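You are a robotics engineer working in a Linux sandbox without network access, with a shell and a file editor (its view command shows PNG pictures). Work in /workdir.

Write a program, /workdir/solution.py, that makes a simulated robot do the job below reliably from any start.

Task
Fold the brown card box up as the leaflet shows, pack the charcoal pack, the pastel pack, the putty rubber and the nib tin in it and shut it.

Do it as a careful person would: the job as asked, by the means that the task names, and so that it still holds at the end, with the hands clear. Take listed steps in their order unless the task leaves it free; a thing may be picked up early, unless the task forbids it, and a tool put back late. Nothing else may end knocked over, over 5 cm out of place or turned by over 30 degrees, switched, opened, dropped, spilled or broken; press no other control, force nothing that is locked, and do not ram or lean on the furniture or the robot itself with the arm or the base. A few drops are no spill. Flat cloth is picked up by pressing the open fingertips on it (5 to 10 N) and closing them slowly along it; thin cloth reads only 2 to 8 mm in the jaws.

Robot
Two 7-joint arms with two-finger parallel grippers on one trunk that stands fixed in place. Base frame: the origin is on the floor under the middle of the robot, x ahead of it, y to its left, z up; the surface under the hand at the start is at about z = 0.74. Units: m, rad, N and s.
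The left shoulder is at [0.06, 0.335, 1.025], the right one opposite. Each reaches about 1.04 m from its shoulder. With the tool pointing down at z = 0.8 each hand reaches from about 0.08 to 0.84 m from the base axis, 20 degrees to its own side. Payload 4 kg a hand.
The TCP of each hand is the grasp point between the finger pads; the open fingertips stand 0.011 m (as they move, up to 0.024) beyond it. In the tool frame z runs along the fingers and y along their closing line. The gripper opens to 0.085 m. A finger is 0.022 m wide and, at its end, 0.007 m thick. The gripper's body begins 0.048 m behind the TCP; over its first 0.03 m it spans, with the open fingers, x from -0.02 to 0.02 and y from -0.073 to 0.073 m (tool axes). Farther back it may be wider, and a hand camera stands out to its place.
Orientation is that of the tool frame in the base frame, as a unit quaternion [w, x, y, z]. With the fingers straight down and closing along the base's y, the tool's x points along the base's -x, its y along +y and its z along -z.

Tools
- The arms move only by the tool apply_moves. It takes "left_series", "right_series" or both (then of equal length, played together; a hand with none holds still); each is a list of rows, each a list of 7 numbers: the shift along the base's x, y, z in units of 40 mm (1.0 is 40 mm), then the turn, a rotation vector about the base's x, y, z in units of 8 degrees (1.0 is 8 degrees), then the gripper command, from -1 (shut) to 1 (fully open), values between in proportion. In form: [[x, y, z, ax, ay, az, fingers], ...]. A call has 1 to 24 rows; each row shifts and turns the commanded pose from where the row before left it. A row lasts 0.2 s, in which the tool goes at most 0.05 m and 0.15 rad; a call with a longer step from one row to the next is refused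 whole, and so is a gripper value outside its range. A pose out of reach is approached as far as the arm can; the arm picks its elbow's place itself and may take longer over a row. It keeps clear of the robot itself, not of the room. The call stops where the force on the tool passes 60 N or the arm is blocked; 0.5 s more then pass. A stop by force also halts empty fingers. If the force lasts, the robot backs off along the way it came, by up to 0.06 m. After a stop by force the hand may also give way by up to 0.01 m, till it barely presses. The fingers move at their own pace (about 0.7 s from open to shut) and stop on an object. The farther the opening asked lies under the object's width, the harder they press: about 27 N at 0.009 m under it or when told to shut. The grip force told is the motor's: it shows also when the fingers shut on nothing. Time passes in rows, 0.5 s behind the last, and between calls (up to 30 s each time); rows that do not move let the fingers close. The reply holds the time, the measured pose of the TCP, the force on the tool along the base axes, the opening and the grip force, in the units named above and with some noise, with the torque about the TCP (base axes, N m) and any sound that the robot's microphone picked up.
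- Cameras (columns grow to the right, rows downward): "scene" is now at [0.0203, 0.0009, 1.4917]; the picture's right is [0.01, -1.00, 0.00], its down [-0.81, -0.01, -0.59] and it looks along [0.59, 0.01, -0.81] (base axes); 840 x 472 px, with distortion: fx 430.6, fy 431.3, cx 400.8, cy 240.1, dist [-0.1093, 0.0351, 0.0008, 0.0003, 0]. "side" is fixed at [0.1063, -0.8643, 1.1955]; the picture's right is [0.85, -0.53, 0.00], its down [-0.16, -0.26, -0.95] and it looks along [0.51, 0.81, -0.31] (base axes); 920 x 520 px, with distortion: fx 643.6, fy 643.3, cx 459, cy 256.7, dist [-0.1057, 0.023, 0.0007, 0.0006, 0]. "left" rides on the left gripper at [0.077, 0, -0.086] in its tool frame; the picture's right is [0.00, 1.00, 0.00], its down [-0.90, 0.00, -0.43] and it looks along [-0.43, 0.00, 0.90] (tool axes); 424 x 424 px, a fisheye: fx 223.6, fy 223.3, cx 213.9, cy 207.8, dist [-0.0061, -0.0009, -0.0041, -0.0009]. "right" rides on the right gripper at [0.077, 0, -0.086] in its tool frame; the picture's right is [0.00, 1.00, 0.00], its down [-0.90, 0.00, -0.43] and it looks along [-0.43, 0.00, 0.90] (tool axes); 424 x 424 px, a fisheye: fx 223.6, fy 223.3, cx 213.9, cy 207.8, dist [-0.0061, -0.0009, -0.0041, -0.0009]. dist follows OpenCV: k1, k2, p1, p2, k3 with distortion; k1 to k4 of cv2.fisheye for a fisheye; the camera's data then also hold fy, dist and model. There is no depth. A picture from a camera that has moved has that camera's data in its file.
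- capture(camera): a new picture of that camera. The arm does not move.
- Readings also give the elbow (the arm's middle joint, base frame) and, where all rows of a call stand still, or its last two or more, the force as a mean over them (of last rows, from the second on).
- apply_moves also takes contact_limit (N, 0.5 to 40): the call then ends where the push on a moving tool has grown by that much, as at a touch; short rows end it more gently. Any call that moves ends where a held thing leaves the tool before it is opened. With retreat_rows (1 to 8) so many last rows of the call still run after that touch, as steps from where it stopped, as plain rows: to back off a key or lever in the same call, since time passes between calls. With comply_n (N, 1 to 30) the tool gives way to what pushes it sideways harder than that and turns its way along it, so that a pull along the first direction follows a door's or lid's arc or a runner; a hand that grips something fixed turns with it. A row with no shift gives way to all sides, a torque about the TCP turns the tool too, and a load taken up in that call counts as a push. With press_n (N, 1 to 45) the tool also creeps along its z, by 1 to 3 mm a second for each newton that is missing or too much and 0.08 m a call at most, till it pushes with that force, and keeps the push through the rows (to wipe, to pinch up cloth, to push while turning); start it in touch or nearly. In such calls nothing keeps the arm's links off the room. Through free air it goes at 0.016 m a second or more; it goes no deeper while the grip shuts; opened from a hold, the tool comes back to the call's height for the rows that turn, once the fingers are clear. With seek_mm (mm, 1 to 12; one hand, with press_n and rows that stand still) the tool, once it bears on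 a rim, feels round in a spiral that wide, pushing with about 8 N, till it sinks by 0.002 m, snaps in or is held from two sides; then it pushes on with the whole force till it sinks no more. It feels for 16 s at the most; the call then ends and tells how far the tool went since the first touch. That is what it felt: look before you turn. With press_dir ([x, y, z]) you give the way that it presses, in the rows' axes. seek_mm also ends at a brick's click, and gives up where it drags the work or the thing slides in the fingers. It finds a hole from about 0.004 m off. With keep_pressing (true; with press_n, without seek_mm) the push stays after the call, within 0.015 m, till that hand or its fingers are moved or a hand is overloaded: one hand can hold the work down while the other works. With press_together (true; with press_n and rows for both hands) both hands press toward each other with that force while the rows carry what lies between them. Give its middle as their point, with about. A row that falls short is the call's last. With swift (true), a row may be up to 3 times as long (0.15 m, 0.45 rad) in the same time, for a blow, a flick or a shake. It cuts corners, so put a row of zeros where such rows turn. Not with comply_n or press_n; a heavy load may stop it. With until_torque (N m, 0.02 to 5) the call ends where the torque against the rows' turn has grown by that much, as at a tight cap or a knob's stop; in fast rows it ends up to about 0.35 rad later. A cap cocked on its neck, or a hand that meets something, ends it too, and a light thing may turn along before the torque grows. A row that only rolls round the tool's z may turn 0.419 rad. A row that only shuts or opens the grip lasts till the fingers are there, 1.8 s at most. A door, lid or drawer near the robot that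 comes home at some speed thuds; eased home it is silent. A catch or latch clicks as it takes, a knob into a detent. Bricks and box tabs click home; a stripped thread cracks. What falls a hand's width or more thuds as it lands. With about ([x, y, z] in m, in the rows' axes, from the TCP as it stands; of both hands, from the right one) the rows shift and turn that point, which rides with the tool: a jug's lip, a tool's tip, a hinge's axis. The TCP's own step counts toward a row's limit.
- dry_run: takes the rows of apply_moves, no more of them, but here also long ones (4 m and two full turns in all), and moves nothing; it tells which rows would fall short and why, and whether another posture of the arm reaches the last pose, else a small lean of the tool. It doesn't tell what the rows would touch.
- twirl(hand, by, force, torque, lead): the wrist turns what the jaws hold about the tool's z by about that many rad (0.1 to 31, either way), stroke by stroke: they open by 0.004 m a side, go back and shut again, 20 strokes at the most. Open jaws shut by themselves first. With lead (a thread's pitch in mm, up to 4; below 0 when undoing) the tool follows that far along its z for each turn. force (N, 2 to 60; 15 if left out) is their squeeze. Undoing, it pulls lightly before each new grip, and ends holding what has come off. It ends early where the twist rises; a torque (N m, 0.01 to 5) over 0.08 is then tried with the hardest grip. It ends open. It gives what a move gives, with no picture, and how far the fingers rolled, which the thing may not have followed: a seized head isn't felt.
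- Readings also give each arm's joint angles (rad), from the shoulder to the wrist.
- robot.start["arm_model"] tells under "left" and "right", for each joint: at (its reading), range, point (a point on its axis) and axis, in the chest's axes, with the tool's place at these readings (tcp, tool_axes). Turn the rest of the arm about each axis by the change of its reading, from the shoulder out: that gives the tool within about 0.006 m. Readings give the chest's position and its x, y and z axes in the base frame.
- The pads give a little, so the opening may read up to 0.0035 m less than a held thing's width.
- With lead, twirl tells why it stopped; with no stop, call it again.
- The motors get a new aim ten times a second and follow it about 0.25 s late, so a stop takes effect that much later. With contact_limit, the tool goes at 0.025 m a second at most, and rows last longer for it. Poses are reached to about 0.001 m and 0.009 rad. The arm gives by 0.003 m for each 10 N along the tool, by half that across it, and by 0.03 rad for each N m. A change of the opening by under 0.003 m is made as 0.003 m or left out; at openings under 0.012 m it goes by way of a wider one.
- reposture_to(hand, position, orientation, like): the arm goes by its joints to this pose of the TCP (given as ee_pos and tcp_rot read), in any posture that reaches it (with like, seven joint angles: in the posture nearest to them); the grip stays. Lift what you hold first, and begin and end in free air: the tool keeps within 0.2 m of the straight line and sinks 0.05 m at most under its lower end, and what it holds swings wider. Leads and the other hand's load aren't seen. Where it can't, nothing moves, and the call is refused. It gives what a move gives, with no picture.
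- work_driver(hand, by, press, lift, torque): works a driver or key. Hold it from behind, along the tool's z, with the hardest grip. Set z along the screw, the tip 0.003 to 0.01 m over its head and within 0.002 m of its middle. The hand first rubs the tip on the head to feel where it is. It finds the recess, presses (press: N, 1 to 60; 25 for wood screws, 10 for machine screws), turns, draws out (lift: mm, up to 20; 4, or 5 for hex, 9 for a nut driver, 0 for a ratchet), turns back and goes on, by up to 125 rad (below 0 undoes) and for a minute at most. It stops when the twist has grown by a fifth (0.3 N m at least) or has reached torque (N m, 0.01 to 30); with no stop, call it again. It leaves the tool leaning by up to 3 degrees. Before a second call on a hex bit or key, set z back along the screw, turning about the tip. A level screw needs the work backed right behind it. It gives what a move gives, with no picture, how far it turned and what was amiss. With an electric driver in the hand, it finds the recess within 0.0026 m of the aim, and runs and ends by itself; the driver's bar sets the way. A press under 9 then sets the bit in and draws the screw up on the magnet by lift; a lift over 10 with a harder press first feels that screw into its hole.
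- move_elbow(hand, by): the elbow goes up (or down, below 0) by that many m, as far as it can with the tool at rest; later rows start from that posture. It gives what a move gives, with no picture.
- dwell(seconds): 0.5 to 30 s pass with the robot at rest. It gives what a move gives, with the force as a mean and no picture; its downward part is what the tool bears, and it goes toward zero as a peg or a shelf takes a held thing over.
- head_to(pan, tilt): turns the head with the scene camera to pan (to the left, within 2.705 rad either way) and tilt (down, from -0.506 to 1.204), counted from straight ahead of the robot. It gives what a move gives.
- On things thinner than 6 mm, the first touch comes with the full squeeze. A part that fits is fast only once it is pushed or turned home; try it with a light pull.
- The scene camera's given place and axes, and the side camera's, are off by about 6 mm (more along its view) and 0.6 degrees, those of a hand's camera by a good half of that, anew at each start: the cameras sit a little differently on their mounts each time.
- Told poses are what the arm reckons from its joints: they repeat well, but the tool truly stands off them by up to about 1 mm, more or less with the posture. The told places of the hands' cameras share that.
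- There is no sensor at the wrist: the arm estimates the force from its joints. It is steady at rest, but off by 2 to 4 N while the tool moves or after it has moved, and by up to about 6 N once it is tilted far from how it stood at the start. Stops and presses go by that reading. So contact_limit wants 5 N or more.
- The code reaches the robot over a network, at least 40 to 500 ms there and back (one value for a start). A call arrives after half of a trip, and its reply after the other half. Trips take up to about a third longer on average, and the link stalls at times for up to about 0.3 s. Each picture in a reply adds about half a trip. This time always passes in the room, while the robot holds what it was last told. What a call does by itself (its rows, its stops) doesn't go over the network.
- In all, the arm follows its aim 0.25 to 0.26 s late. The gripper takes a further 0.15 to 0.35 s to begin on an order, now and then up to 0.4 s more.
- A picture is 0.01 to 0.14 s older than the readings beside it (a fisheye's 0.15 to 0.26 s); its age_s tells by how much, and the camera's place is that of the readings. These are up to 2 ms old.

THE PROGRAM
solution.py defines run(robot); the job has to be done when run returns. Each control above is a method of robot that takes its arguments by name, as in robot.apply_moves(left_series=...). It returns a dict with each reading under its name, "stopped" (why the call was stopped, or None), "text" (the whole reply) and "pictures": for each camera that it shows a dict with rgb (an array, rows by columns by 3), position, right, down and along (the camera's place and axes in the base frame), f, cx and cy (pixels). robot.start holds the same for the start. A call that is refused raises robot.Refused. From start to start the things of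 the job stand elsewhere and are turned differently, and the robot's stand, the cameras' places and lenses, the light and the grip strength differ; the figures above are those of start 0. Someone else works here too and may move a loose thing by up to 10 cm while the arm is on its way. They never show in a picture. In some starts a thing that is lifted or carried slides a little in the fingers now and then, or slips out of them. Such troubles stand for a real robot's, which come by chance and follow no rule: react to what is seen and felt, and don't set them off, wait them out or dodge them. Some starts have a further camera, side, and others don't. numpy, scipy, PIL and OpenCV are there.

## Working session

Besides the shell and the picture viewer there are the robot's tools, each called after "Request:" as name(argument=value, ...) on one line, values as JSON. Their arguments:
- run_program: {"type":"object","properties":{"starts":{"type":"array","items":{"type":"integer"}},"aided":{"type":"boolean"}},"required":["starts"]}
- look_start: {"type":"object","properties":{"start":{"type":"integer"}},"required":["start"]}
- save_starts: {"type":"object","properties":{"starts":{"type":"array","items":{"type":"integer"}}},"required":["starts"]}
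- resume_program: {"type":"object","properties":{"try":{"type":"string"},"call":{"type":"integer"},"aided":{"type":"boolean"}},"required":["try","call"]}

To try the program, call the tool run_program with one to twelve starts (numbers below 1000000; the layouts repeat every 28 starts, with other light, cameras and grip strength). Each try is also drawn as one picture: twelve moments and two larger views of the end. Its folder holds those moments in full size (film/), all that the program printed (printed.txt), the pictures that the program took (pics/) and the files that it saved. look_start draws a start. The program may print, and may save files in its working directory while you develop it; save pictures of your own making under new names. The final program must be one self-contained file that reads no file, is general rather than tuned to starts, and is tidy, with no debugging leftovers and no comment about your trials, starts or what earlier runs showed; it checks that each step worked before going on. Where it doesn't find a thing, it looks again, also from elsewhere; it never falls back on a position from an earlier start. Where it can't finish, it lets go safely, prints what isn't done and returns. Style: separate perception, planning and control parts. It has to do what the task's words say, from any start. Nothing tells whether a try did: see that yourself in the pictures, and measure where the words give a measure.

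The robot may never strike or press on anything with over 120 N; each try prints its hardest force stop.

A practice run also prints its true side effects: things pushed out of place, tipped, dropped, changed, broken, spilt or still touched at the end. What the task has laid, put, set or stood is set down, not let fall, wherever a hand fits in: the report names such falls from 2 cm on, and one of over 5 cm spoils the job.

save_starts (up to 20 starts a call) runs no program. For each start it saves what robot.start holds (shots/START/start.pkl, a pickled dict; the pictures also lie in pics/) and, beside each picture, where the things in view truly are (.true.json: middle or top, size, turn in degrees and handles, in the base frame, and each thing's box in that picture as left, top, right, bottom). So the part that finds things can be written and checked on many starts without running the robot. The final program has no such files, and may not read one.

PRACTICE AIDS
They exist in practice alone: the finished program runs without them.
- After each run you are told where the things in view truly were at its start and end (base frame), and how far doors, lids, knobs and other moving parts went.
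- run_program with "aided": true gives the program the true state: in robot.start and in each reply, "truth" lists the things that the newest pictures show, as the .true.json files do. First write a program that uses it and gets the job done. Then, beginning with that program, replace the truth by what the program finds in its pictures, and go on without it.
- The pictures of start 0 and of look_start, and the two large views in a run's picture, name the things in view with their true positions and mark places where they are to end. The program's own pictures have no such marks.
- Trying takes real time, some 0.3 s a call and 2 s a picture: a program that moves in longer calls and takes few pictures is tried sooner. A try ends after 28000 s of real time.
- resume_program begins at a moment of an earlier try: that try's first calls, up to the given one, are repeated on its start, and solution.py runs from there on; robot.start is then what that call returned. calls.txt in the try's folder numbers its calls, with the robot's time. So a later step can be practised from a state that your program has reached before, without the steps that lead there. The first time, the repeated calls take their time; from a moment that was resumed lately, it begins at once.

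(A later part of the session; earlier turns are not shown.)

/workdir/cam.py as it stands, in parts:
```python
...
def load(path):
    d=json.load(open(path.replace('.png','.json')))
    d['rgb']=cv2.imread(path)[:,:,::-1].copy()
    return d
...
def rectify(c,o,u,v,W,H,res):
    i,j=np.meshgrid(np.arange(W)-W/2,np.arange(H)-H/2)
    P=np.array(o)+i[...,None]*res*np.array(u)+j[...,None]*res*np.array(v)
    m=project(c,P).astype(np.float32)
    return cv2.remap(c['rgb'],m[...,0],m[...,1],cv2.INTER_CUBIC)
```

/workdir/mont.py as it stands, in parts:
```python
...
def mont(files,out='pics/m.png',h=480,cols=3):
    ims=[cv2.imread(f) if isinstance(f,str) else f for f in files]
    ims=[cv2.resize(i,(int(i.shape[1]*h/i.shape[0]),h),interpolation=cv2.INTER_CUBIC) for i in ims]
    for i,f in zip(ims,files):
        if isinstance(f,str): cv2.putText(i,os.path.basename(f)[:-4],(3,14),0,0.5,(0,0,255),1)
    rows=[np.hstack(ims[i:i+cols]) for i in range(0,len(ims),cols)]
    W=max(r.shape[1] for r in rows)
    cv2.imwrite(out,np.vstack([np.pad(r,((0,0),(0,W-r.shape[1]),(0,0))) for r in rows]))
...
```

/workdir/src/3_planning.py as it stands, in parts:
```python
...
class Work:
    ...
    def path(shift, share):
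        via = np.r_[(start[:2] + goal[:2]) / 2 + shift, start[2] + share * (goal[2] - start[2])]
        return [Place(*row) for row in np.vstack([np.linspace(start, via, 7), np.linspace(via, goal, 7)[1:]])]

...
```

View /workdir/shots/0/pics/000_scene.png

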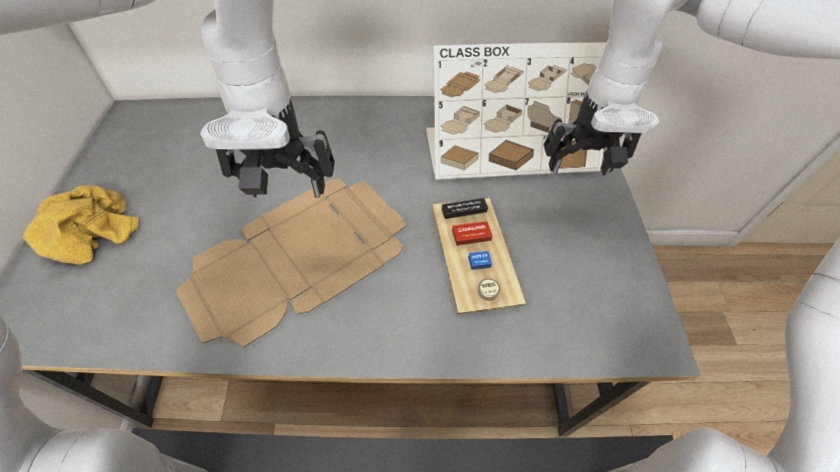

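```bash
cd /workdir; cat steps.py | head -150; ls runs/030_start15 runs/030_start15/pics | head -30; cat runs/030_start15/pics/$(ls runs/030_start15/pics | grep json | tail -1)
```

```text
HAND={1:'right',-1:'left'}
def hold(d,h,at,az,force=30,lean=20,w=50,cam=1):
    """hand h presses on the card at `at`, leaning toward azimuth az (box frame); cam=1 camera on top"""
    z=(-cd(az)*sd(lean),-sd(az)*sd(lean),-cd(lean)); T=(0,0,tipz(w)); x=(-cam*cd(az),-cam*sd(az),0)
    g={'g'+h[0]:G(w)}
    travel(d,h,d.P((at[0],at[1],120),z,x,T),w)
    d.go(**{h:d.P((at[0],at[1],10),z,x,T)},step=30)
    d.go(**{h:d.cmd[h]},still=5,press_n=force,press_dir=[0,0,-1],keep_pressing=True,comply_n=2)
    print('hold',d.tip(h,T),d.force(h))
def park(d,h):
    rise(d,h); sg=1 if h=='left' else -1
    travel(d,h,(np.array([0.42,d.O[1]+sg*0.3,0.74+0.22]),frame((0,0,-1),(0,-sg,0))))
def rise(d,h,z=130):
    p,r=d.cmd[h]; d.go(**{h:(np.array([p[0],p[1],max(p[2],0.74+z/1000)]),r)})
def side(d,s,cam=-1,top=150):
    h=HAND[s]; w=40; tip=(0,-20*s*-cam,tipz(w))
    def P(x,z,t=7): return d.P((s*x,0,z),(-s*sd(t),0,-cd(t)),(0,cam,0),tip)
    go=lambda p,**k:d.go(**{h:p},**k)
    r=lambda t:print(t,d.tip(h,tip),d.force(h),d.ang())
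    travel(d,h,P(146,110),w); go([P(146,10),P(146,-1.5)],step=30,still=1)
    go([P(126,-1.5)]+[P(91.5+34.5*cd(a),-1.5+44*sd(a)) for a in (8,16,24,32,40)],step=8); r('lift')
    go([P(146,25),P(146,1)])
    def E(a):
        t=np.interp(a,[60,120],[7,25])
        return P(91.5+47.3*cd(a)+1.5*sd(a)-5,max(0,47.3*sd(a)-14),t) if a<85 else P(93+33*cd(a)-3,33*sd(a),t)
    go([E(b) for b in np.linspace(12,130,13)],step=10); r('over')
    go([E(b) for b in np.linspace(135,top,4)],step=10); r('over')
    d.note(d.r.dwell(seconds=8)); r('held')
    go([E(b) for b in (135,115,100,85)]+[P(108,32,12),P(108,70,12)],step=15); r('rel')
def ear(d,s,e,cam=-1,gap=22):
    h=HAND[s]
    def P(xb,yb,w,z=13): return d.P((s*(xb+w/2),e*(73.2+yb),z),(0,0,-1),(0,cam,0),(0,0,tipz(w)))
    go=lambda p,w,**k:d.go(**{h:p},**{'g'+h[0]:G(w)},**k)
    r=lambda t:print(t,d.tip(h),d.force(h),round(d.last[h+'_width']*1000,1),d.ang())
    go(P(126,35,0,80),0); go([P(126,35,0),P(100,35,0),P(85,33,0),P(72,25,0)],0,step=15)
    go([P(66,20,50)],50,step=10,still=3)
    go([P(62,5,50),P(60,-15,50),P(62,-35,50)],50,step=10)
    go(P(93-gap,-35,gap),gap,step=3,still=2); r('pinch')
    d.note(d.r.dwell(seconds=8))
    go(P(55,-35,55),55,step=6,still=1)
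    go([P(53,-18,55),P(53,-8,55),P(53,0,55,20),P(53,0,55,60)],55,step=15); r('up')
    if e==-1:
        go([P(60,-73,50,60),P(60,-73,50,25),P(40,-73,50,25)],50,step=15,still=4); r('set')
        go([P(60,-73,50,25),P(60,-73,50,80)],50,step=15); r('set')
def front(d,s=1,X=0):
    h=HAND[s]
    def P(u,z,w,f,t=0):
        # f=+1: inner face of the outer finger, f=-1: inner face of the inner finger
        return d.P((s*X,-76.6-u,z),(0,sd(t),-cd(t)),(-s,0,0),(0,s*f*w/2*FS,tipz(w)))
    go=lambda p,w,**k:d.go(**{h:p},**{'g'+h[0]:G(w)},**k)
    r=lambda t,w,f:print(t,d.tip(h,(0,s*f*w/2*FS,tipz(w))),d.force(h),round(d.last[h+'_width']*1000,1),d.ang(),d.extra() or '')
    return P,go,r
FS=-1
def front_up(d):
    P,go,r=front(d,1); h='right'; w=60
    travel(d,h,P(110,110,w,1,7),w); go([P(110,10,w,1,7),P(108,-1.5,w,1,7)],w,step=30,still=1)
    go(P(87,-1.5,w,1,7),w,step=8,still=1); r('in',w,1)
    go([P(47+40*cd(a),-1.5+47*sd(a),w,1,7) for a in range(8,73,8)],w,step=8); r('lift72',w,1)
    go([P(90,45,w,1,10),P(125,40,w,1,15)],w); r('rel',w,1)
    d.box()
    def C(y,z,w=0,t=0): return d.P((0,y-w/2,z),(0,sd(t),-cd(t)),(-1,0,0),(0,0,tipz(w)))
    rr=lambda t,w=0:print(t,d.tip(h,(0,0,tipz(w))),d.force(h),round(d.last[h+'_width']*1000,1),d.ang(),d.extra() or '')
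    go(C(-205,40,0,30),0); go(C(-197,6,0,40),0)
    go([C(-76.6-u,z,0,t) for u,z,t in ((85,8,40),(76,18,38),(66,38,30),(49,58,15),(26,72,0),(0,76,0),(-15,72,0))],0,step=10); rr('up')
    def I(y,z,w,t=0): return (*d.P((0,y,z),(0,sd(t),-cd(t)),(-1,0,0),(0,w/2,tipz(w))),w)
    ri=lambda t:print(t,d.tip(h,(0,d.last[h+'_width']*500,tipz(d.last[h+'_width']*1000))),d.force(h),round(d.last[h+'_width']*1000,1),d.ang(),d.extra() or '')
    d.go(right=[I(-49,62,0,-4),I(-44,52,0,-10)],step=10); ri('level')
    d.go(right=I(-45,51,40,-12),step=3,still=1); ri('open')
    for z,t in ((42,-12),(30,-6),(18,0),(8,0)):
        d.go(right=I(-45,z,40,t),step=6); ri('down')
        if d.force(h)[2]>18: return
    d.cap('right')
    for w in (32,24,16,10,0):
        d.go(right=I(-79+w if w>9 else -73,8,w),step=4,still=2); ri('close')
    d.note(d.r.dwell(seconds=2)); d.cap('right')
    d.go(right=I(-73+12,8,24),still=3); ri('open')
    d.go(right=I(-73+12,100,24)); ri('up')
def boxpose(d,X,Y,yaw): return np.array([X,Y,0.74]),R.from_euler('z',yaw,degrees=True)
def drag(d,h,X,Y,yaw=-90):
    x=(1,0,0) if h=='left' else (-1,0,0)
    W=lambda z,w:(*d.P((0,-73.2,z),(0,0,-1),x,(0,0,tipz(w))),w)
    travel(d,h,W(110,40)[:2],40); d.go(**{h:W(20,40)},step=25); d.go(**{h:W(20,0)},step=50,still=4); d.rep('pinched',h)
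    d.go(**{h:W(22,0)})
    d.O,d.B=boxpose(d,X,Y,yaw)
    d.go(**{h:W(22,0)},step=15,turn=0.06); d.go(**{h:W(20,0)},still=1); d.go(**{h:W(20,30)},still=3); d.go(**{h:W(100,30)}); d.rep('dragged',h)
def tip_tray(d,h='right',top=92):
    def T(a,s=149,hh=40):
        t=np.interp(a,[0,60,92],[15,5,-5])
        return (*d.P((0,76.6-s*cd(a)+hh*sd(a),1.4+s*sd(a)+hh*cd(a)),(0,sd(t),-cd(t)),(-1,0,0),(0,6,tipz(0))),0)
    r=lambda t:print(t,d.tip(h,(0,6,tipz(0))),d.force(h),d.ang())
    travel(d,h,T(0,170,110)[:2],0); d.go(right=T(0,165,38),step=25); d.go(right=T(0),step=8,still=1); r('in')
    for A in ((5,10,15,20),(25,30,35,40,45,50),(55,60,65,70,75,80),(85,89,top)):
        d.go(right=[T(a) for a in A],step=20); r('tip')
    d.note(d.r.dwell(seconds=8)); d.cap('side')
    d.go(right=[T(a) for a in (86,80,74,68,62,56)],step=20); r('back')
    d.go(right=[T(54,156),T(54,175)]); r('off')
def crease(d,h,at,az,rad,top,tilt=25,cam=(0,-1,0),w=40):
    u=np.array([cd(az),sd(az),0]); sg=np.sign(np.cross((0,0,-1),cam)@u); tip=(0,sg*w/2,tipz(w))
    def P(x,z,t=7): return (*d.P(np.array([at[0],at[1],z])+u*x,-u*sd(t)-np.array([0,0,cd(t)]),cam,tip),w)
    go=lambda p,**k:d.go(**{h:p},**k)
    r=lambda t:print(t,d.tip(h,tip),d.force(h),d.ang())
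    travel(d,h,P(rad+7,110)[:2],w); go([P(rad+7,10),P(rad+7,-1.5)],step=30,still=1)
    go(P(rad-14,-1.5),step=8,still=1); r('in')
    go([P((rad-14)*cd(a),-1.5+(rad-3)*sd(a)) for a in (8,16,24,32,40,48)],step=6); r('lift')
    go([P(rad+7,25),P(rad+7,1)]); r('rel')
    def E(a):
        t=np.interp(a,[60,120],[7,tilt])
        return P(rad*cd(a)+1.5*sd(a)-5,max(0,rad*sd(a)-14),t) if a<85 else P(0.72*rad*cd(a)-1.5,0.72*rad*sd(a),t)
    go([E(b) for b in np.linspace(12,top,15)],step=10)
    d.note(d.r.dwell(seconds=8)); r('held')
    go([E(b) for b in np.arange(top-15,top*0.55,-15)]+[P(26,26,7),P(26,70,7)],step=15); r('rel')
def lidframe(d):
    t=d.th['brown card box lid']; ax=t['axis']; yaw=np.degrees(np.arctan2(ax[1],ax[0]))
    d.B=R.from_euler('z',yaw,degrees=True); c=np.array([t['pivot'][0],t['pivot'][1],0.74]); d.O=c-d.B.apply([0,0.1236,0])
def right_box(d,a0,h='left'):
    def W(a,hh,w,s=149.8):
        return (*d.P((0,76.6-s*cd(a)+(hh-1.4)*sd(a),1.4+s*sd(a)+(hh-1.4)*cd(a)),(0,-sd(a),-cd(a)),(1,0,0),(0,0,tipz(w))),w)
    travel(d,h,W(a0,110,40)[:2],40); d.go(left=W(a0,24,40),step=25); d.go(left=W(a0,24,0),step=50,still=4); d.rep('pinched',h)
    d.go(left=[W(a,24,0) for a in np.linspace(a0,0,8)],step=15,turn=0.08,still=1); d.rep('down',h)
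    d.go(left=W(0,24,30),still=3); d.go(left=W(0,100,30)); d.rep('righted',h)
def shut(d,b0):
    def H(z,w,x=50): return (*d.P((x+(z-30)*np.tan(np.radians(40)),-73.2,z),(-sd(40),0,-cd(40)),(-1,0,0),(0,0,tipz(w))),w)
    travel(d,'right',H(110,34)[:2],34); d.go(right=H(30,34),step=25); d.go(right=H(30,0),step=50,still=4); d.rep('holder','right')
    C=lambda y,z:(*d.P((0,y,z),(0,0,-1),(1,0,0),(0,0,tipz(0))),0)
    A=lambda a,out=9,low=20:C(76.6+190*cd(a)+out,1.4+190*sd(a)-low)
    L=lambda a,r=123:C(76.6-r*sd(a)+1.5*cd(a)+6,48.4+r*cd(a)+1.5*sd(a))
    r=lambda t:print(t,d.tip('left'),d.force('left'),d.force('right'),d.ang(),d.extra() or '')
    travel(d,'left',A(b0,35,-70)[:2],0); d.go(left=A(b0,35),step=25)
    d.go(left=[A(a) for a in np.linspace(b0,60,5)],step=20); r('60')
    d.go(left=[A(a) for a in (70,80,90)],step=20); r('90'); d.cap()
    for a in (10,20,30,40):
        d.go(left=L(a),step=20); r('lid%d'%a)
    d.go(right=H(30,30),still=3); d.go(right=H(110,30),step=25); r('holder off'); d.cap('right')
    for a in (50,60,70,75,80,85,88,90,92):
        d.go(left=L(a),step=15); r('lid%d'%a)
        if a==75: d.cap('right')
        if d.force('left')[2]>15: break
    d.note(d.r.dwell(seconds=8)); d.cap('right'); r('held')
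    d.go(left=C(-40,65),step=5); r('rising'); d.go(left=C(-40,150),step=10); r('off'); d.cap('right')
    for i in range(3): d.note(d.r.dwell(seconds=20)); print(d.th['brown card box lid']['now'],d.th['brown card box back wall']['now'])
def shut2(d,b0):
    def H(z,w,x=50): return (*d.P((x+(z-30)*np.tan(np.radians(40)),-73.2,z),(-sd(40),0,-cd(40)),(-1,0,0),(0,0,tipz(w))),w)
    travel(d,'right',H(110,34)[:2],34); d.go(right=H(30,34),step=25); d.go(right=H(30,0),step=50,still=4); d.rep('holder','right')
    C=lambda y,z:(*d.P((0,y,z),(0,0,-1),(1,0,0),(0,0,tipz(0))),0)
    A=lambda a,out=9,low=20:C(76.6+190*cd(a)+out,1.4+190*sd(a)-low)
    L=lambda a,r=123:C(76.6-r*sd(a)+1.5*cd(a)+6,48.4+r*cd(a)+1.5*sd(a))
    r=lambda t:print(t,d.tip('left'),d.force('left'),d.tip('right'),d.force('right'),d.ang(),d.extra() or '')
    travel(d,'left',A(b0,35,-70)[:2],0); d.go(left=A(b0,35),step=25)
    d.go(left=[A(a) for a in np.linspace(b0,60,5)]+[A(a) for a in (70,80,90)],step=20); r('90')
    d.go(left=[L(a) for a in (10,20,30,40,46)],step=20); r('lid46')
runs/030_start15:
calls.txt
film
film.png
pics
printed.txt
solution.py

runs/030_start15/pics:
290_scene.json
290_scene.png
303_scene.json
303_scene.png
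344_scene.json
344_scene.png
358_scene.json
358_scene.png
363_scene.json
363_scene.png
367_scene.json
367_scene.png
381_right.json
381_right.png
382_left.json
382_left.png
383_scene.json
383_scene.png
{"position": [0.0008, 0.0118, 1.4745], "right": [0.2025, -0.9793, 0.0], "down": [-0.9127, -0.1887, -0.3624], "along": [0.3549, 0.0734, -0.932], "f": 344.0, "cx": 400.8, "cy": 240.1, "fy": 344.5, "dist": [-0.1093, 0.0351, 0.0008, 0.0003, 0], "model": "radial", "age_s": 0.02}
```

```bash
cd /workdir; cat exp.py; python3 - <<'E'
import pickle,json,glob
s=pickle.load(open('shots/3/start.pkl','rb'))
print(s.keys()); print({k:(v if k!='rgb' else v.shape) for k,v in s['pictures']['left'].items()})
names=set()
for f in glob.glob('shots/*/pics/*.true.json'):
    names|={t['name'] for t in json.load(open(f))['things']}
print(sorted(names))
E
```

```text
def run(robot):
    d=Dev(robot); d.cap(); d.ang(); d.box()
    drag(d,'left',0.41,0.18,0); rise(d,'left',220)
    travel(d,'left',(np.array([0.45,0.5,1.02]),frame((0,0,-1),(1,0,0))))
    d.cap(); print(d.ang()); d.box()
    travel(d,'right',(np.array([0.45,-0.1,0.92]),frame((0,0,-1),(-1,0,0))))
    for n,w,s in(('charcoal pack',30,(-26,-25)),('pastel pack',42,(-37,25)),('putty rubber',32,(53,-25)),('nib tin',43,(33,29))): pack(d,n,w,s)
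    d.go(right=d.P((0,-150,150),(0,0,-1),(-1,0,0))); d.cap(); d.ang(); d.box()
    shut3(d,33)
dict_keys(['stopped', 'text', 'clock', 'left_ee_pos', 'left_tcp_rot', 'left_contact_force', 'left_wrist_torque', 'left_width', 'left_grasp_force', 'left_joint angles', 'left_elbow', 'right_ee_pos', 'right_tcp_rot', 'right_contact_force', 'right_wrist_torque', 'right_width', 'right_grasp_force', 'right_joint angles', 'right_elbow', 'chest position', 'chest axes', 'head pan, tilt', 'pictures', 'arm_model'])
{'position': array([0.4363, 0.1799, 1.1296]), 'right': array([-2.3e-03,  1.0e+00, -4.0e-04]), 'down': array([0.9035, 0.0023, 0.4285]), 'along': array([ 4.285e-01,  6.000e-04, -9.035e-01]), 'f': 223.6, 'cx': 213.9, 'cy': 207.8, 'fy': 223.3, 'dist': array([-0.0061, -0.0009, -0.0041, -0.0009]), 'model': 'fisheye', 'age_s': 0.238, 'rgb': (424, 424, 3)}
['box leaflet', 'brown card box', 'brown card box back wall', 'brown card box front wall', 'brown card box inner wall', 'brown card box inside', 'brown card box left back ear', 'brown card box left front ear', 'brown card box left lid wing', 'brown card box left side', 'brown card box lid', 'brown card box lid flap', 'brown card box right back ear', 'brown card box right front ear', 'brown card box right lid wing', 'brown card box right side', 'brown card box wall top', 'charcoal pack', 'goods board', 'nib tin', 'pastel pack', 'putty rubber']
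```

```bash
cd /workdir; sed -n '/^def pack/,$p' steps.py | head -80; sed -n '/^def shut3/,/^def pack/p' steps.py | head -50; for r in 022 023 025 026 029; do echo "--- $r"; sed -n '/^def run/,$p' runs/${r}_start15/solution.py; done; python3 - <<'E'
import pickle
for i in range(28):
    s=pickle.load(open(f'shots/{i}/start.pkl','rb')); p=s['pictures']
    print(i,[ (k,round(v['f']),v['rgb'].shape[:2]) for k,v in p.items() if k in('scene','left')], 'side' in p, p['scene']['position'].round(3), s['chest position'])
E
```

```text
def pack(d,name,w,slot):
    t=d.th[name]; c=np.array(t['centre']); yaw=(t['yaw']+90)%180-90
    def W(z,ww): 
        rot=frame((0,0,-1),(-cd(yaw),-sd(yaw),0)); return (np.array([c[0],c[1],0.74+(z+tipz(w))/1000]),rot,ww)
    d.go(right=[W(110,w+18),W(40,w+18)]); d.go(right=W(15,w+18),step=15); d.go(right=W(15,w-5)[:2],gr=G(w-5),still=4); print(name,d.last['right_width'],d.last['right_grasp_force'],d.force('right'))
    d.go(right=W(110,w-5),still=3); print('  lifted',d.force('right'))
    Q=lambda z,ww:(*d.P((slot[0],slot[1],z),(0,0,-1),(-1,0,0),(0,0,tipz(w))),ww)
    d.go(right=Q(110,w-5)); d.go(right=Q(25,w-5),step=25); d.go(right=Q(10,w-5),step=8,still=1); d.rep('down','right')
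    d.go(gr=G(w+8),still=3); d.go(right=Q(110,w+8),step=25); d.rep('up','right')
def shut3(d,b0):
    r=lambda t:print(t,d.tip('left'),d.force('left'),d.tip('right',(11,0,tipz(50))),d.force('right'),d.ang(),d.extra() or '')
    Rr=lambda y,z,t:(*d.P((0,y,z),(0,sd(t),-cd(t)),(0,1,0),(11,0,tipz(50))),50)
    travel(d,'right',Rr(-110,110,38)[:2],50); d.go(right=[Rr(-90,42,38),Rr(-79,42,38)],step=20); r('stop')
    def C(y,z,t=0,w=0,out=6): return (*d.P((0,y,z),(0,-sd(t),-cd(t)),(1,0,0),(0,w/2+out,tipz(w))),w)
    A=lambda a,out=3,low=20:C(76.6+190*cd(a)+out,1.4+190*sd(a)-low,15)
    L=lambda a,S,t,w=0,out=6:C(76.6-S*sd(a)+1.5*cd(a),48.4+S*cd(a)+1.5*sd(a),t,w,out)
    travel(d,'left',A(b0,35,-70)[:2],0); d.go(left=A(b0,35),step=25)
    d.go(left=[A(a) for a in np.linspace(b0,60,5)]+[A(a) for a in (70,80,90)],step=20); r('90')
    d.go(left=[L(a,120,25) for a in (10,20)],step=20); r('lid20')
    d.go(left=[L(a,S,28) for a,S in ((30,115),(40,110),(50,100),(58,85))],step=20); r('lid58')
    if np.linalg.norm(d.force('left'))>8: return
    d.go(left=L(58,85,20,0,3),step=20); d.go(left=L(58,85,20,68,3)[:2],gl=G(68),still=4); r('open')
    d.go(left=[L(62,68,24,68,2),L(68,52,31,68,0)],step=8,still=1); r('V')
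    d.go(left=L(68,52,31,57,0),still=3); r('V')
    def F(a,f,rho=22,off=0,t=20):
        y=76.6-142.9*sd(a)-rho*sd(a+f)+(1.5+off)*cd(a+f); z=48.4+142.9*cd(a)+rho*cd(a+f)+(1.5+off)*sd(a+f)
        return Rr(y,z,t)
    d.cap()
    d.go(right=[Rr(-105,50,30),Rr(-105,95,20),F(68,55,21)],step=20); r('flap55')
    d.go(right=[F(68,f,21) for f in (70,85)],step=8); r('flap85')
    d.go(right=[F(68,f,21) for f in (100,112)],step=8,still=1); r('flap112')
    d.go(right=F(68,112,21,-7),step=8,still=1); r('flap112+'); d.cap()
    d.go(right=F(73,110,21,-7),left=L(73,52,26,56,0),step=5); r('73')
    d.go(right=F(78,108,20,-7),left=L(78,52,21,56,0),step=5,still=1); r('78')
    d.go(right=F(78,100,20,15),step=6); r('let'); d.cap()
    d.go(left=L(84,52,16,56,0),step=5); r('84')
    d.go(right=[Rr(-90,95,15),Rr(-40,90,10)]); d.go(left=L(84,52,16,70,0),still=2); rise(d,'left'); r('L off')
    for z in (64,58,54,51,49):
        d.go(right=Rr(-40,z+3.8,10),step=6,still=1); r('press')
        if d.force('right')[2]>14: break
    d.note(d.r.dwell(seconds=8)); d.go(right=Rr(-40,70,10),step=5); r('rising'); d.go(right=Rr(-80,150,10)); r('off'); d.cap('right'); d.cap('left'); d.cap()
    for i in range(4): d.note(d.r.dwell(seconds=20)); print([d.th['brown card box '+n]['now'] for n in('lid','back wall','lid flap') if 'brown card box '+n in d.fresh])
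def shut3(d,b0):
    r=lambda t:print(t,d.tip('left'),d.force('left'),d.tip('right',(11,0,tipz(50))),d.force('right'),d.ang(),d.extra() or '')
    Rr=lambda y,z,t:(*d.P((0,y,z),(0,sd(t),-cd(t)),(0,1,0),(11,0,tipz(50))),50)
    travel(d,'right',Rr(-110,110,38)[:2],50); d.go(right=[Rr(-90,42,38),Rr(-79,42,38)],step=20); r('stop')
    def C(y,z,t=0,w=0,out=6): return (*d.P((0,y,z),(0,-sd(t),-cd(t)),(1,0,0),(0,w/2+out,tipz(w))),w)
    A=lambda a,out=3,low=20:C(76.6+190*cd(a)+out,1.4+190*sd(a)-low,15)
    L=lambda a,S,t,w=0,out=6:C(76.6-S*sd(a)+1.5*cd(a),48.4+S*cd(a)+1.5*sd(a),t,w,out)
    travel(d,'left',A(b0,35,-70)[:2],0); d.go(left=A(b0,35),step=25)
    d.go(left=[A(a) for a in np.linspace(b0,60,5)]+[A(a) for a in (70,80,90)],step=20); r('90')
    d.go(left=[L(a,120,25) for a in (10,20)],step=20); r('lid20')
    d.go(left=[L(a,S,28) for a,S in ((30,115),(40,110),(50,100),(58,85))],step=20); r('lid58')
    if np.linalg.norm(d.force('left'))>8: return
    d.go(left=L(58,85,20,0,3),step=20); d.go(left=L(58,85,20,68,3)[:2],gl=G(68),still=4); r('open')
    d.go(left=[L(62,68,24,68,2),L(68,52,31,68,0)],step=8,still=1); r('V')
    d.go(left=L(68,52,31,57,0),still=3); r('V')
    def F(a,f,rho=22,off=0,t=20):
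        y=76.6-142.9*sd(a)-rho*sd(a+f)+(1.5+off)*cd(a+f); z=48.4+142.9*cd(a)+rho*cd(a+f)+(1.5+off)*sd(a+f)
        return Rr(y,z,t)
    d.cap()
    d.go(right=[Rr(-105,50,30),Rr(-105,95,20),F(68,55,21)],step=20); r('flap55')
    d.go(right=[F(68,f,21) for f in (70,85)],step=8); r('flap85')
    d.go(right=[F(68,f,21) for f in (100,112)],step=8,still=1); r('flap112')
    d.go(right=F(68,112,21,-7),step=8,still=1); r('flap112+'); d.cap()
    d.go(right=F(73,110,21,-7),left=L(73,52,26,56,0),step=5); r('73')
    d.go(right=F(78,108,20,-7),left=L(78,52,21,56,0),step=5,still=1); r('78')
    d.go(right=F(78,100,20,15),step=6); r('let'); d.cap()
    d.go(left=L(84,52,16,56,0),step=5); r('84')
    d.go(right=[Rr(-90,95,15),Rr(-40,90,10)]); d.go(left=L(84,52,16,70,0),still=2); rise(d,'left'); r('L off')
    for z in (64,58,54,51,49):
        d.go(right=Rr(-40,z+3.8,10),step=6,still=1); r('press')
        if d.force('right')[2]>14: break
    d.note(d.r.dwell(seconds=8)); d.go(right=Rr(-40,70,10),step=5); r('rising'); d.go(right=Rr(-80,150,10)); r('off'); d.cap('right'); d.cap('left'); d.cap()
    for i in range(4): d.note(d.r.dwell(seconds=20)); print([d.th['brown card box '+n]['now'] for n in('lid','back wall','lid flap') if 'brown card box '+n in d.fresh])
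--- 022
def run(robot):
    d=Dev(robot)
    for s in (-1,1):
        h,o=HAND[s],HAND[-s]
        park(d,h); d.cap(); d.box()
        hold(d,o,(-35*s,0),90+90*s,lean=30,w=60); side(d,s); rise(d,o); rise(d,h)
    for s in (1,-1):
        h,o=HAND[s],HAND[-s]
        park(d,h); d.cap(); d.box()
        hold(d,o,(-35*s,0),90+90*s,lean=30,w=60,force=15)
        travel(d,h,d.P((s*126,108,120)),0)
        ear(d,s,1); ear(d,s,-1); rise(d,o); rise(d,h)
    park(d,'left'); park(d,'right'); d.cap(); d.box(); d.rep('EARS DONE')
    hold(d,'left',(0,35),90,cam=-1,force=36)
    front_up(d)
    rise(d,'right'); rise(d,'left'); d.cap(); d.cap('right'); d.rep('end')
--- 023
def run(robot):
    d=Dev(robot); d.cap(); d.box(); d.ang()
    hold(d,'left',(0,35),90,cam=-1,force=36)
    front_up(d)
    rise(d,'right'); rise(d,'left'); d.cap(); d.cap('right'); d.rep('end')
--- 025
def run(robot):
    d=Dev(robot); d.cap(); d.box(); d.ang()
    park(d,'right')
    drag(d,'left',0.40,0.21); d.cap(); d.rep('err'); d.box()
    hold(d,'left',(0,106),90,lean=30,w=30,cam=-1,force=25); post(d)
    tip_tray(d); post(d)
    rise(d,'right',220); park(d,'right')
    p,r=d.cmd['left']; d.go(left=(p+r.apply([0,0,-0.1]),r)); d.rep('free'); d.cap(); d.cap('side'); d.rep('free')
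--- 026
def run(robot):
    d=Dev(robot); d.cap(); d.ang(); lidframe(d)
    park(d,'left')
    hold(d,'right',(10,160),-45,lean=30,w=50,force=36); post(d)
    crease(d,'left',(-10,266.5),90,37.5,165,tilt=8,cam=(-1,0,0)); post(d)
    rise(d,'right'); park(d,'left')
    hold(d,'right',(30,195),0,lean=30,w=60,force=36)
    crease(d,'left',(-87,200),180,39,150); post(d)
    rise(d,'left'); park(d,'right')
    hold(d,'left',(-10,195),180,lean=25,w=60,force=36)
    crease(d,'right',(87,200),0,39,150); post(d)
    park(d,'right'); park(d,'left'); d.cap(); d.cap('side'); d.rep('end')
--- 029
def run(robot):
    d=Dev(robot); d.cap(); d.ang(); lidframe(d)
    park(d,'left')
    hold(d,'right',(10,160),-45,lean=30,w=50,force=36)
    crease(d,'left',(-10,266.5),90,37.5,112,tilt=8,cam=(-1,0,0))
    rise(d,'right'); park(d,'left')
    hold(d,'right',(30,195),0,lean=30,w=60,force=36)
    crease(d,'left',(-87,200),180,39,156)
    rise(d,'left'); park(d,'right')
    hold(d,'left',(-10,195),180,lean=25,w=60,force=36)
    crease(d,'right',(87,200),0,39,156)
    park(d,'right'); park(d,'left')
    right_box(d,32); park(d,'left'); d.cap(); d.box(); d.shown={}; print(d.ang())
    shut2(d,33)
0 [('scene', 431, (472, 840)), ('left', 224, (424, 424))] True [2.000e-02 1.000e-03 1.492e+00] [0.0, -0.0001, 1.0247]
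1 [('scene', 429, (472, 840)), ('left', 224, (424, 424))] True [0.013 0.013 1.485] [0.0, -0.0001, 1.025]
2 [('scene', 420, (472, 840)), ('left', 224, (424, 424))] True [ 0.015 -0.015  1.487] [-0.0, 0.0001, 1.0248]
3 [('scene', 373, (472, 840)), ('left', 224, (424, 424))] True [ 0.013 -0.003  1.483] [-0.0001, 0.0001, 1.0248]
4 [('scene', 324, (472, 840)), ('left', 224, (424, 424))] True [ 0.016 -0.006  1.487] [0.0, 0.0001, 1.025]
5 [('scene', 364, (472, 840)), ('left', 224, (424, 424))] True [-0.002 -0.02   1.474] [0.0002, -0.0001, 1.0248]
6 [('scene', 379, (472, 840)), ('left', 224, (424, 424))] True [0.012 0.01  1.484] [-0.0, -0.0001, 1.0248]
7 [('scene', 438, (472, 840)), ('left', 224, (424, 424))] True [ 0.008 -0.024  1.483] [0.0002, 0.0001, 1.0248]
8 [('scene', 443, (472, 840)), ('left', 224, (424, 424))] True [ 0.    -0.036  1.482] [-0.0, -0.0001, 1.0248]
9 [('scene', 321, (472, 840)), ('left', 224, (424, 424))] True [0.006 0.023 1.481] [0.0, -0.0001, 1.025]
10 [('scene', 401, (472, 840)), ('left', 224, (424, 424))] True [0.012 0.014 1.484] [-0.0001, -0.0, 1.0246]
11 [('scene', 437, (472, 840)), ('left', 224, (424, 424))] True [0.018 0.002 1.489] [-0.0, -0.0001, 1.0248]
12 [('scene', 336, (472, 840)), ('left', 224, (424, 424))] True [0.012 0.02  1.485] [-0.0001, -0.0001, 1.0247]
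13 [('scene', 347, (472, 840)), ('left', 224, (424, 424))] True [0.011 0.007 1.483] [-0.0001, 0.0001, 1.0248]
14 [('scene', 411, (472, 840)), ('left', 224, (424, 424))] True [0.015 0.028 1.492] [0.0, 0.0, 1.0248]
15 [('scene', 344, (472, 840)), ('left', 224, (424, 424))] True [1.000e-03 1.200e-02 1.474e+00] [0.0002, 0.0001, 1.025]
16 [('scene', 399, (472, 840)), ('left', 224, (424, 424))] True [ 0.01  -0.033  1.489] [0.0, 0.0001, 1.0247]
17 [('scene', 421, (472, 840)), ('left', 224, (424, 424))] True [ 0.018 -0.01   1.489] [0.0001, -0.0001, 1.0247]
18 [('scene', 385, (472, 840)), ('left', 224, (424, 424))] True [0.015 0.016 1.488] [-0.0003, 0.0002, 1.0247]
19 [('scene', 319, (472, 840)), ('left', 224, (424, 424))] True [0.012 0.011 1.484] [0.0, -0.0, 1.0247]
20 [('scene', 380, (472, 840)), ('left', 224, (424, 424))] True [-0.004  0.028  1.472] [0.0, 0.0, 1.0247]
21 [('scene', 428, (472, 840)), ('left', 224, (424, 424))] True [ 1.800e-02 -1.000e-03  1.488e+00] [-0.0001, 0.0001, 1.0246]
22 [('scene', 320, (472, 840)), ('left', 224, (424, 424))] True [ 0.016 -0.012  1.487] [-0.0002, 0.0002, 1.0247]
23 [('scene', 373, (472, 840)), ('left', 224, (424, 424))] True [ 0.012 -0.01   1.483] [-0.0003, -0.0, 1.0247]
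24 [('scene', 387, (472, 840)), ('left', 224, (424, 424))] True [ 0.017 -0.004  1.488] [0.0002, -0.0001, 1.0246]
25 [('scene', 369, (472, 840)), ('left', 224, (424, 424))] True [1.000e-03 2.800e-02 1.479e+00] [-0.0001, 0.0001, 1.0247]
26 [('scene', 441, (472, 840)), ('left', 224, (424, 424))] True [0.014 0.013 1.486] [-0.0, 0.0002, 1.0248]
27 [('scene', 402, (472, 840)), ('left', 224, (424, 424))] True [0.018 0.002 1.489] [-0.0, 0.0001, 1.0249]
```

```bash
cd /workdir; cat > /tmp/top.py <<'E'
import sys; sys.path.insert(0,'/workdir')
import pickle,cv2,numpy as np,cam,mont
ims=[]
for i in (10,18,24,9,26,4,20,13):
    c=pickle.load(open(f'shots/{i}/start.pkl','rb'))['pictures']['scene']
    ims.append(cam.rectify(c,(0.55,0.1,0.74),(0,-1,0),(-1,0,0),480,320,0.003)[:,:,::-1].copy())
    cv2.putText(ims[-1],str(i),(5,20),0,.7,(0,0,255),2)
mont.mont(ims,h=320,cols=4)
E
python3 /tmp/top.py
```

```text
(no output)
```

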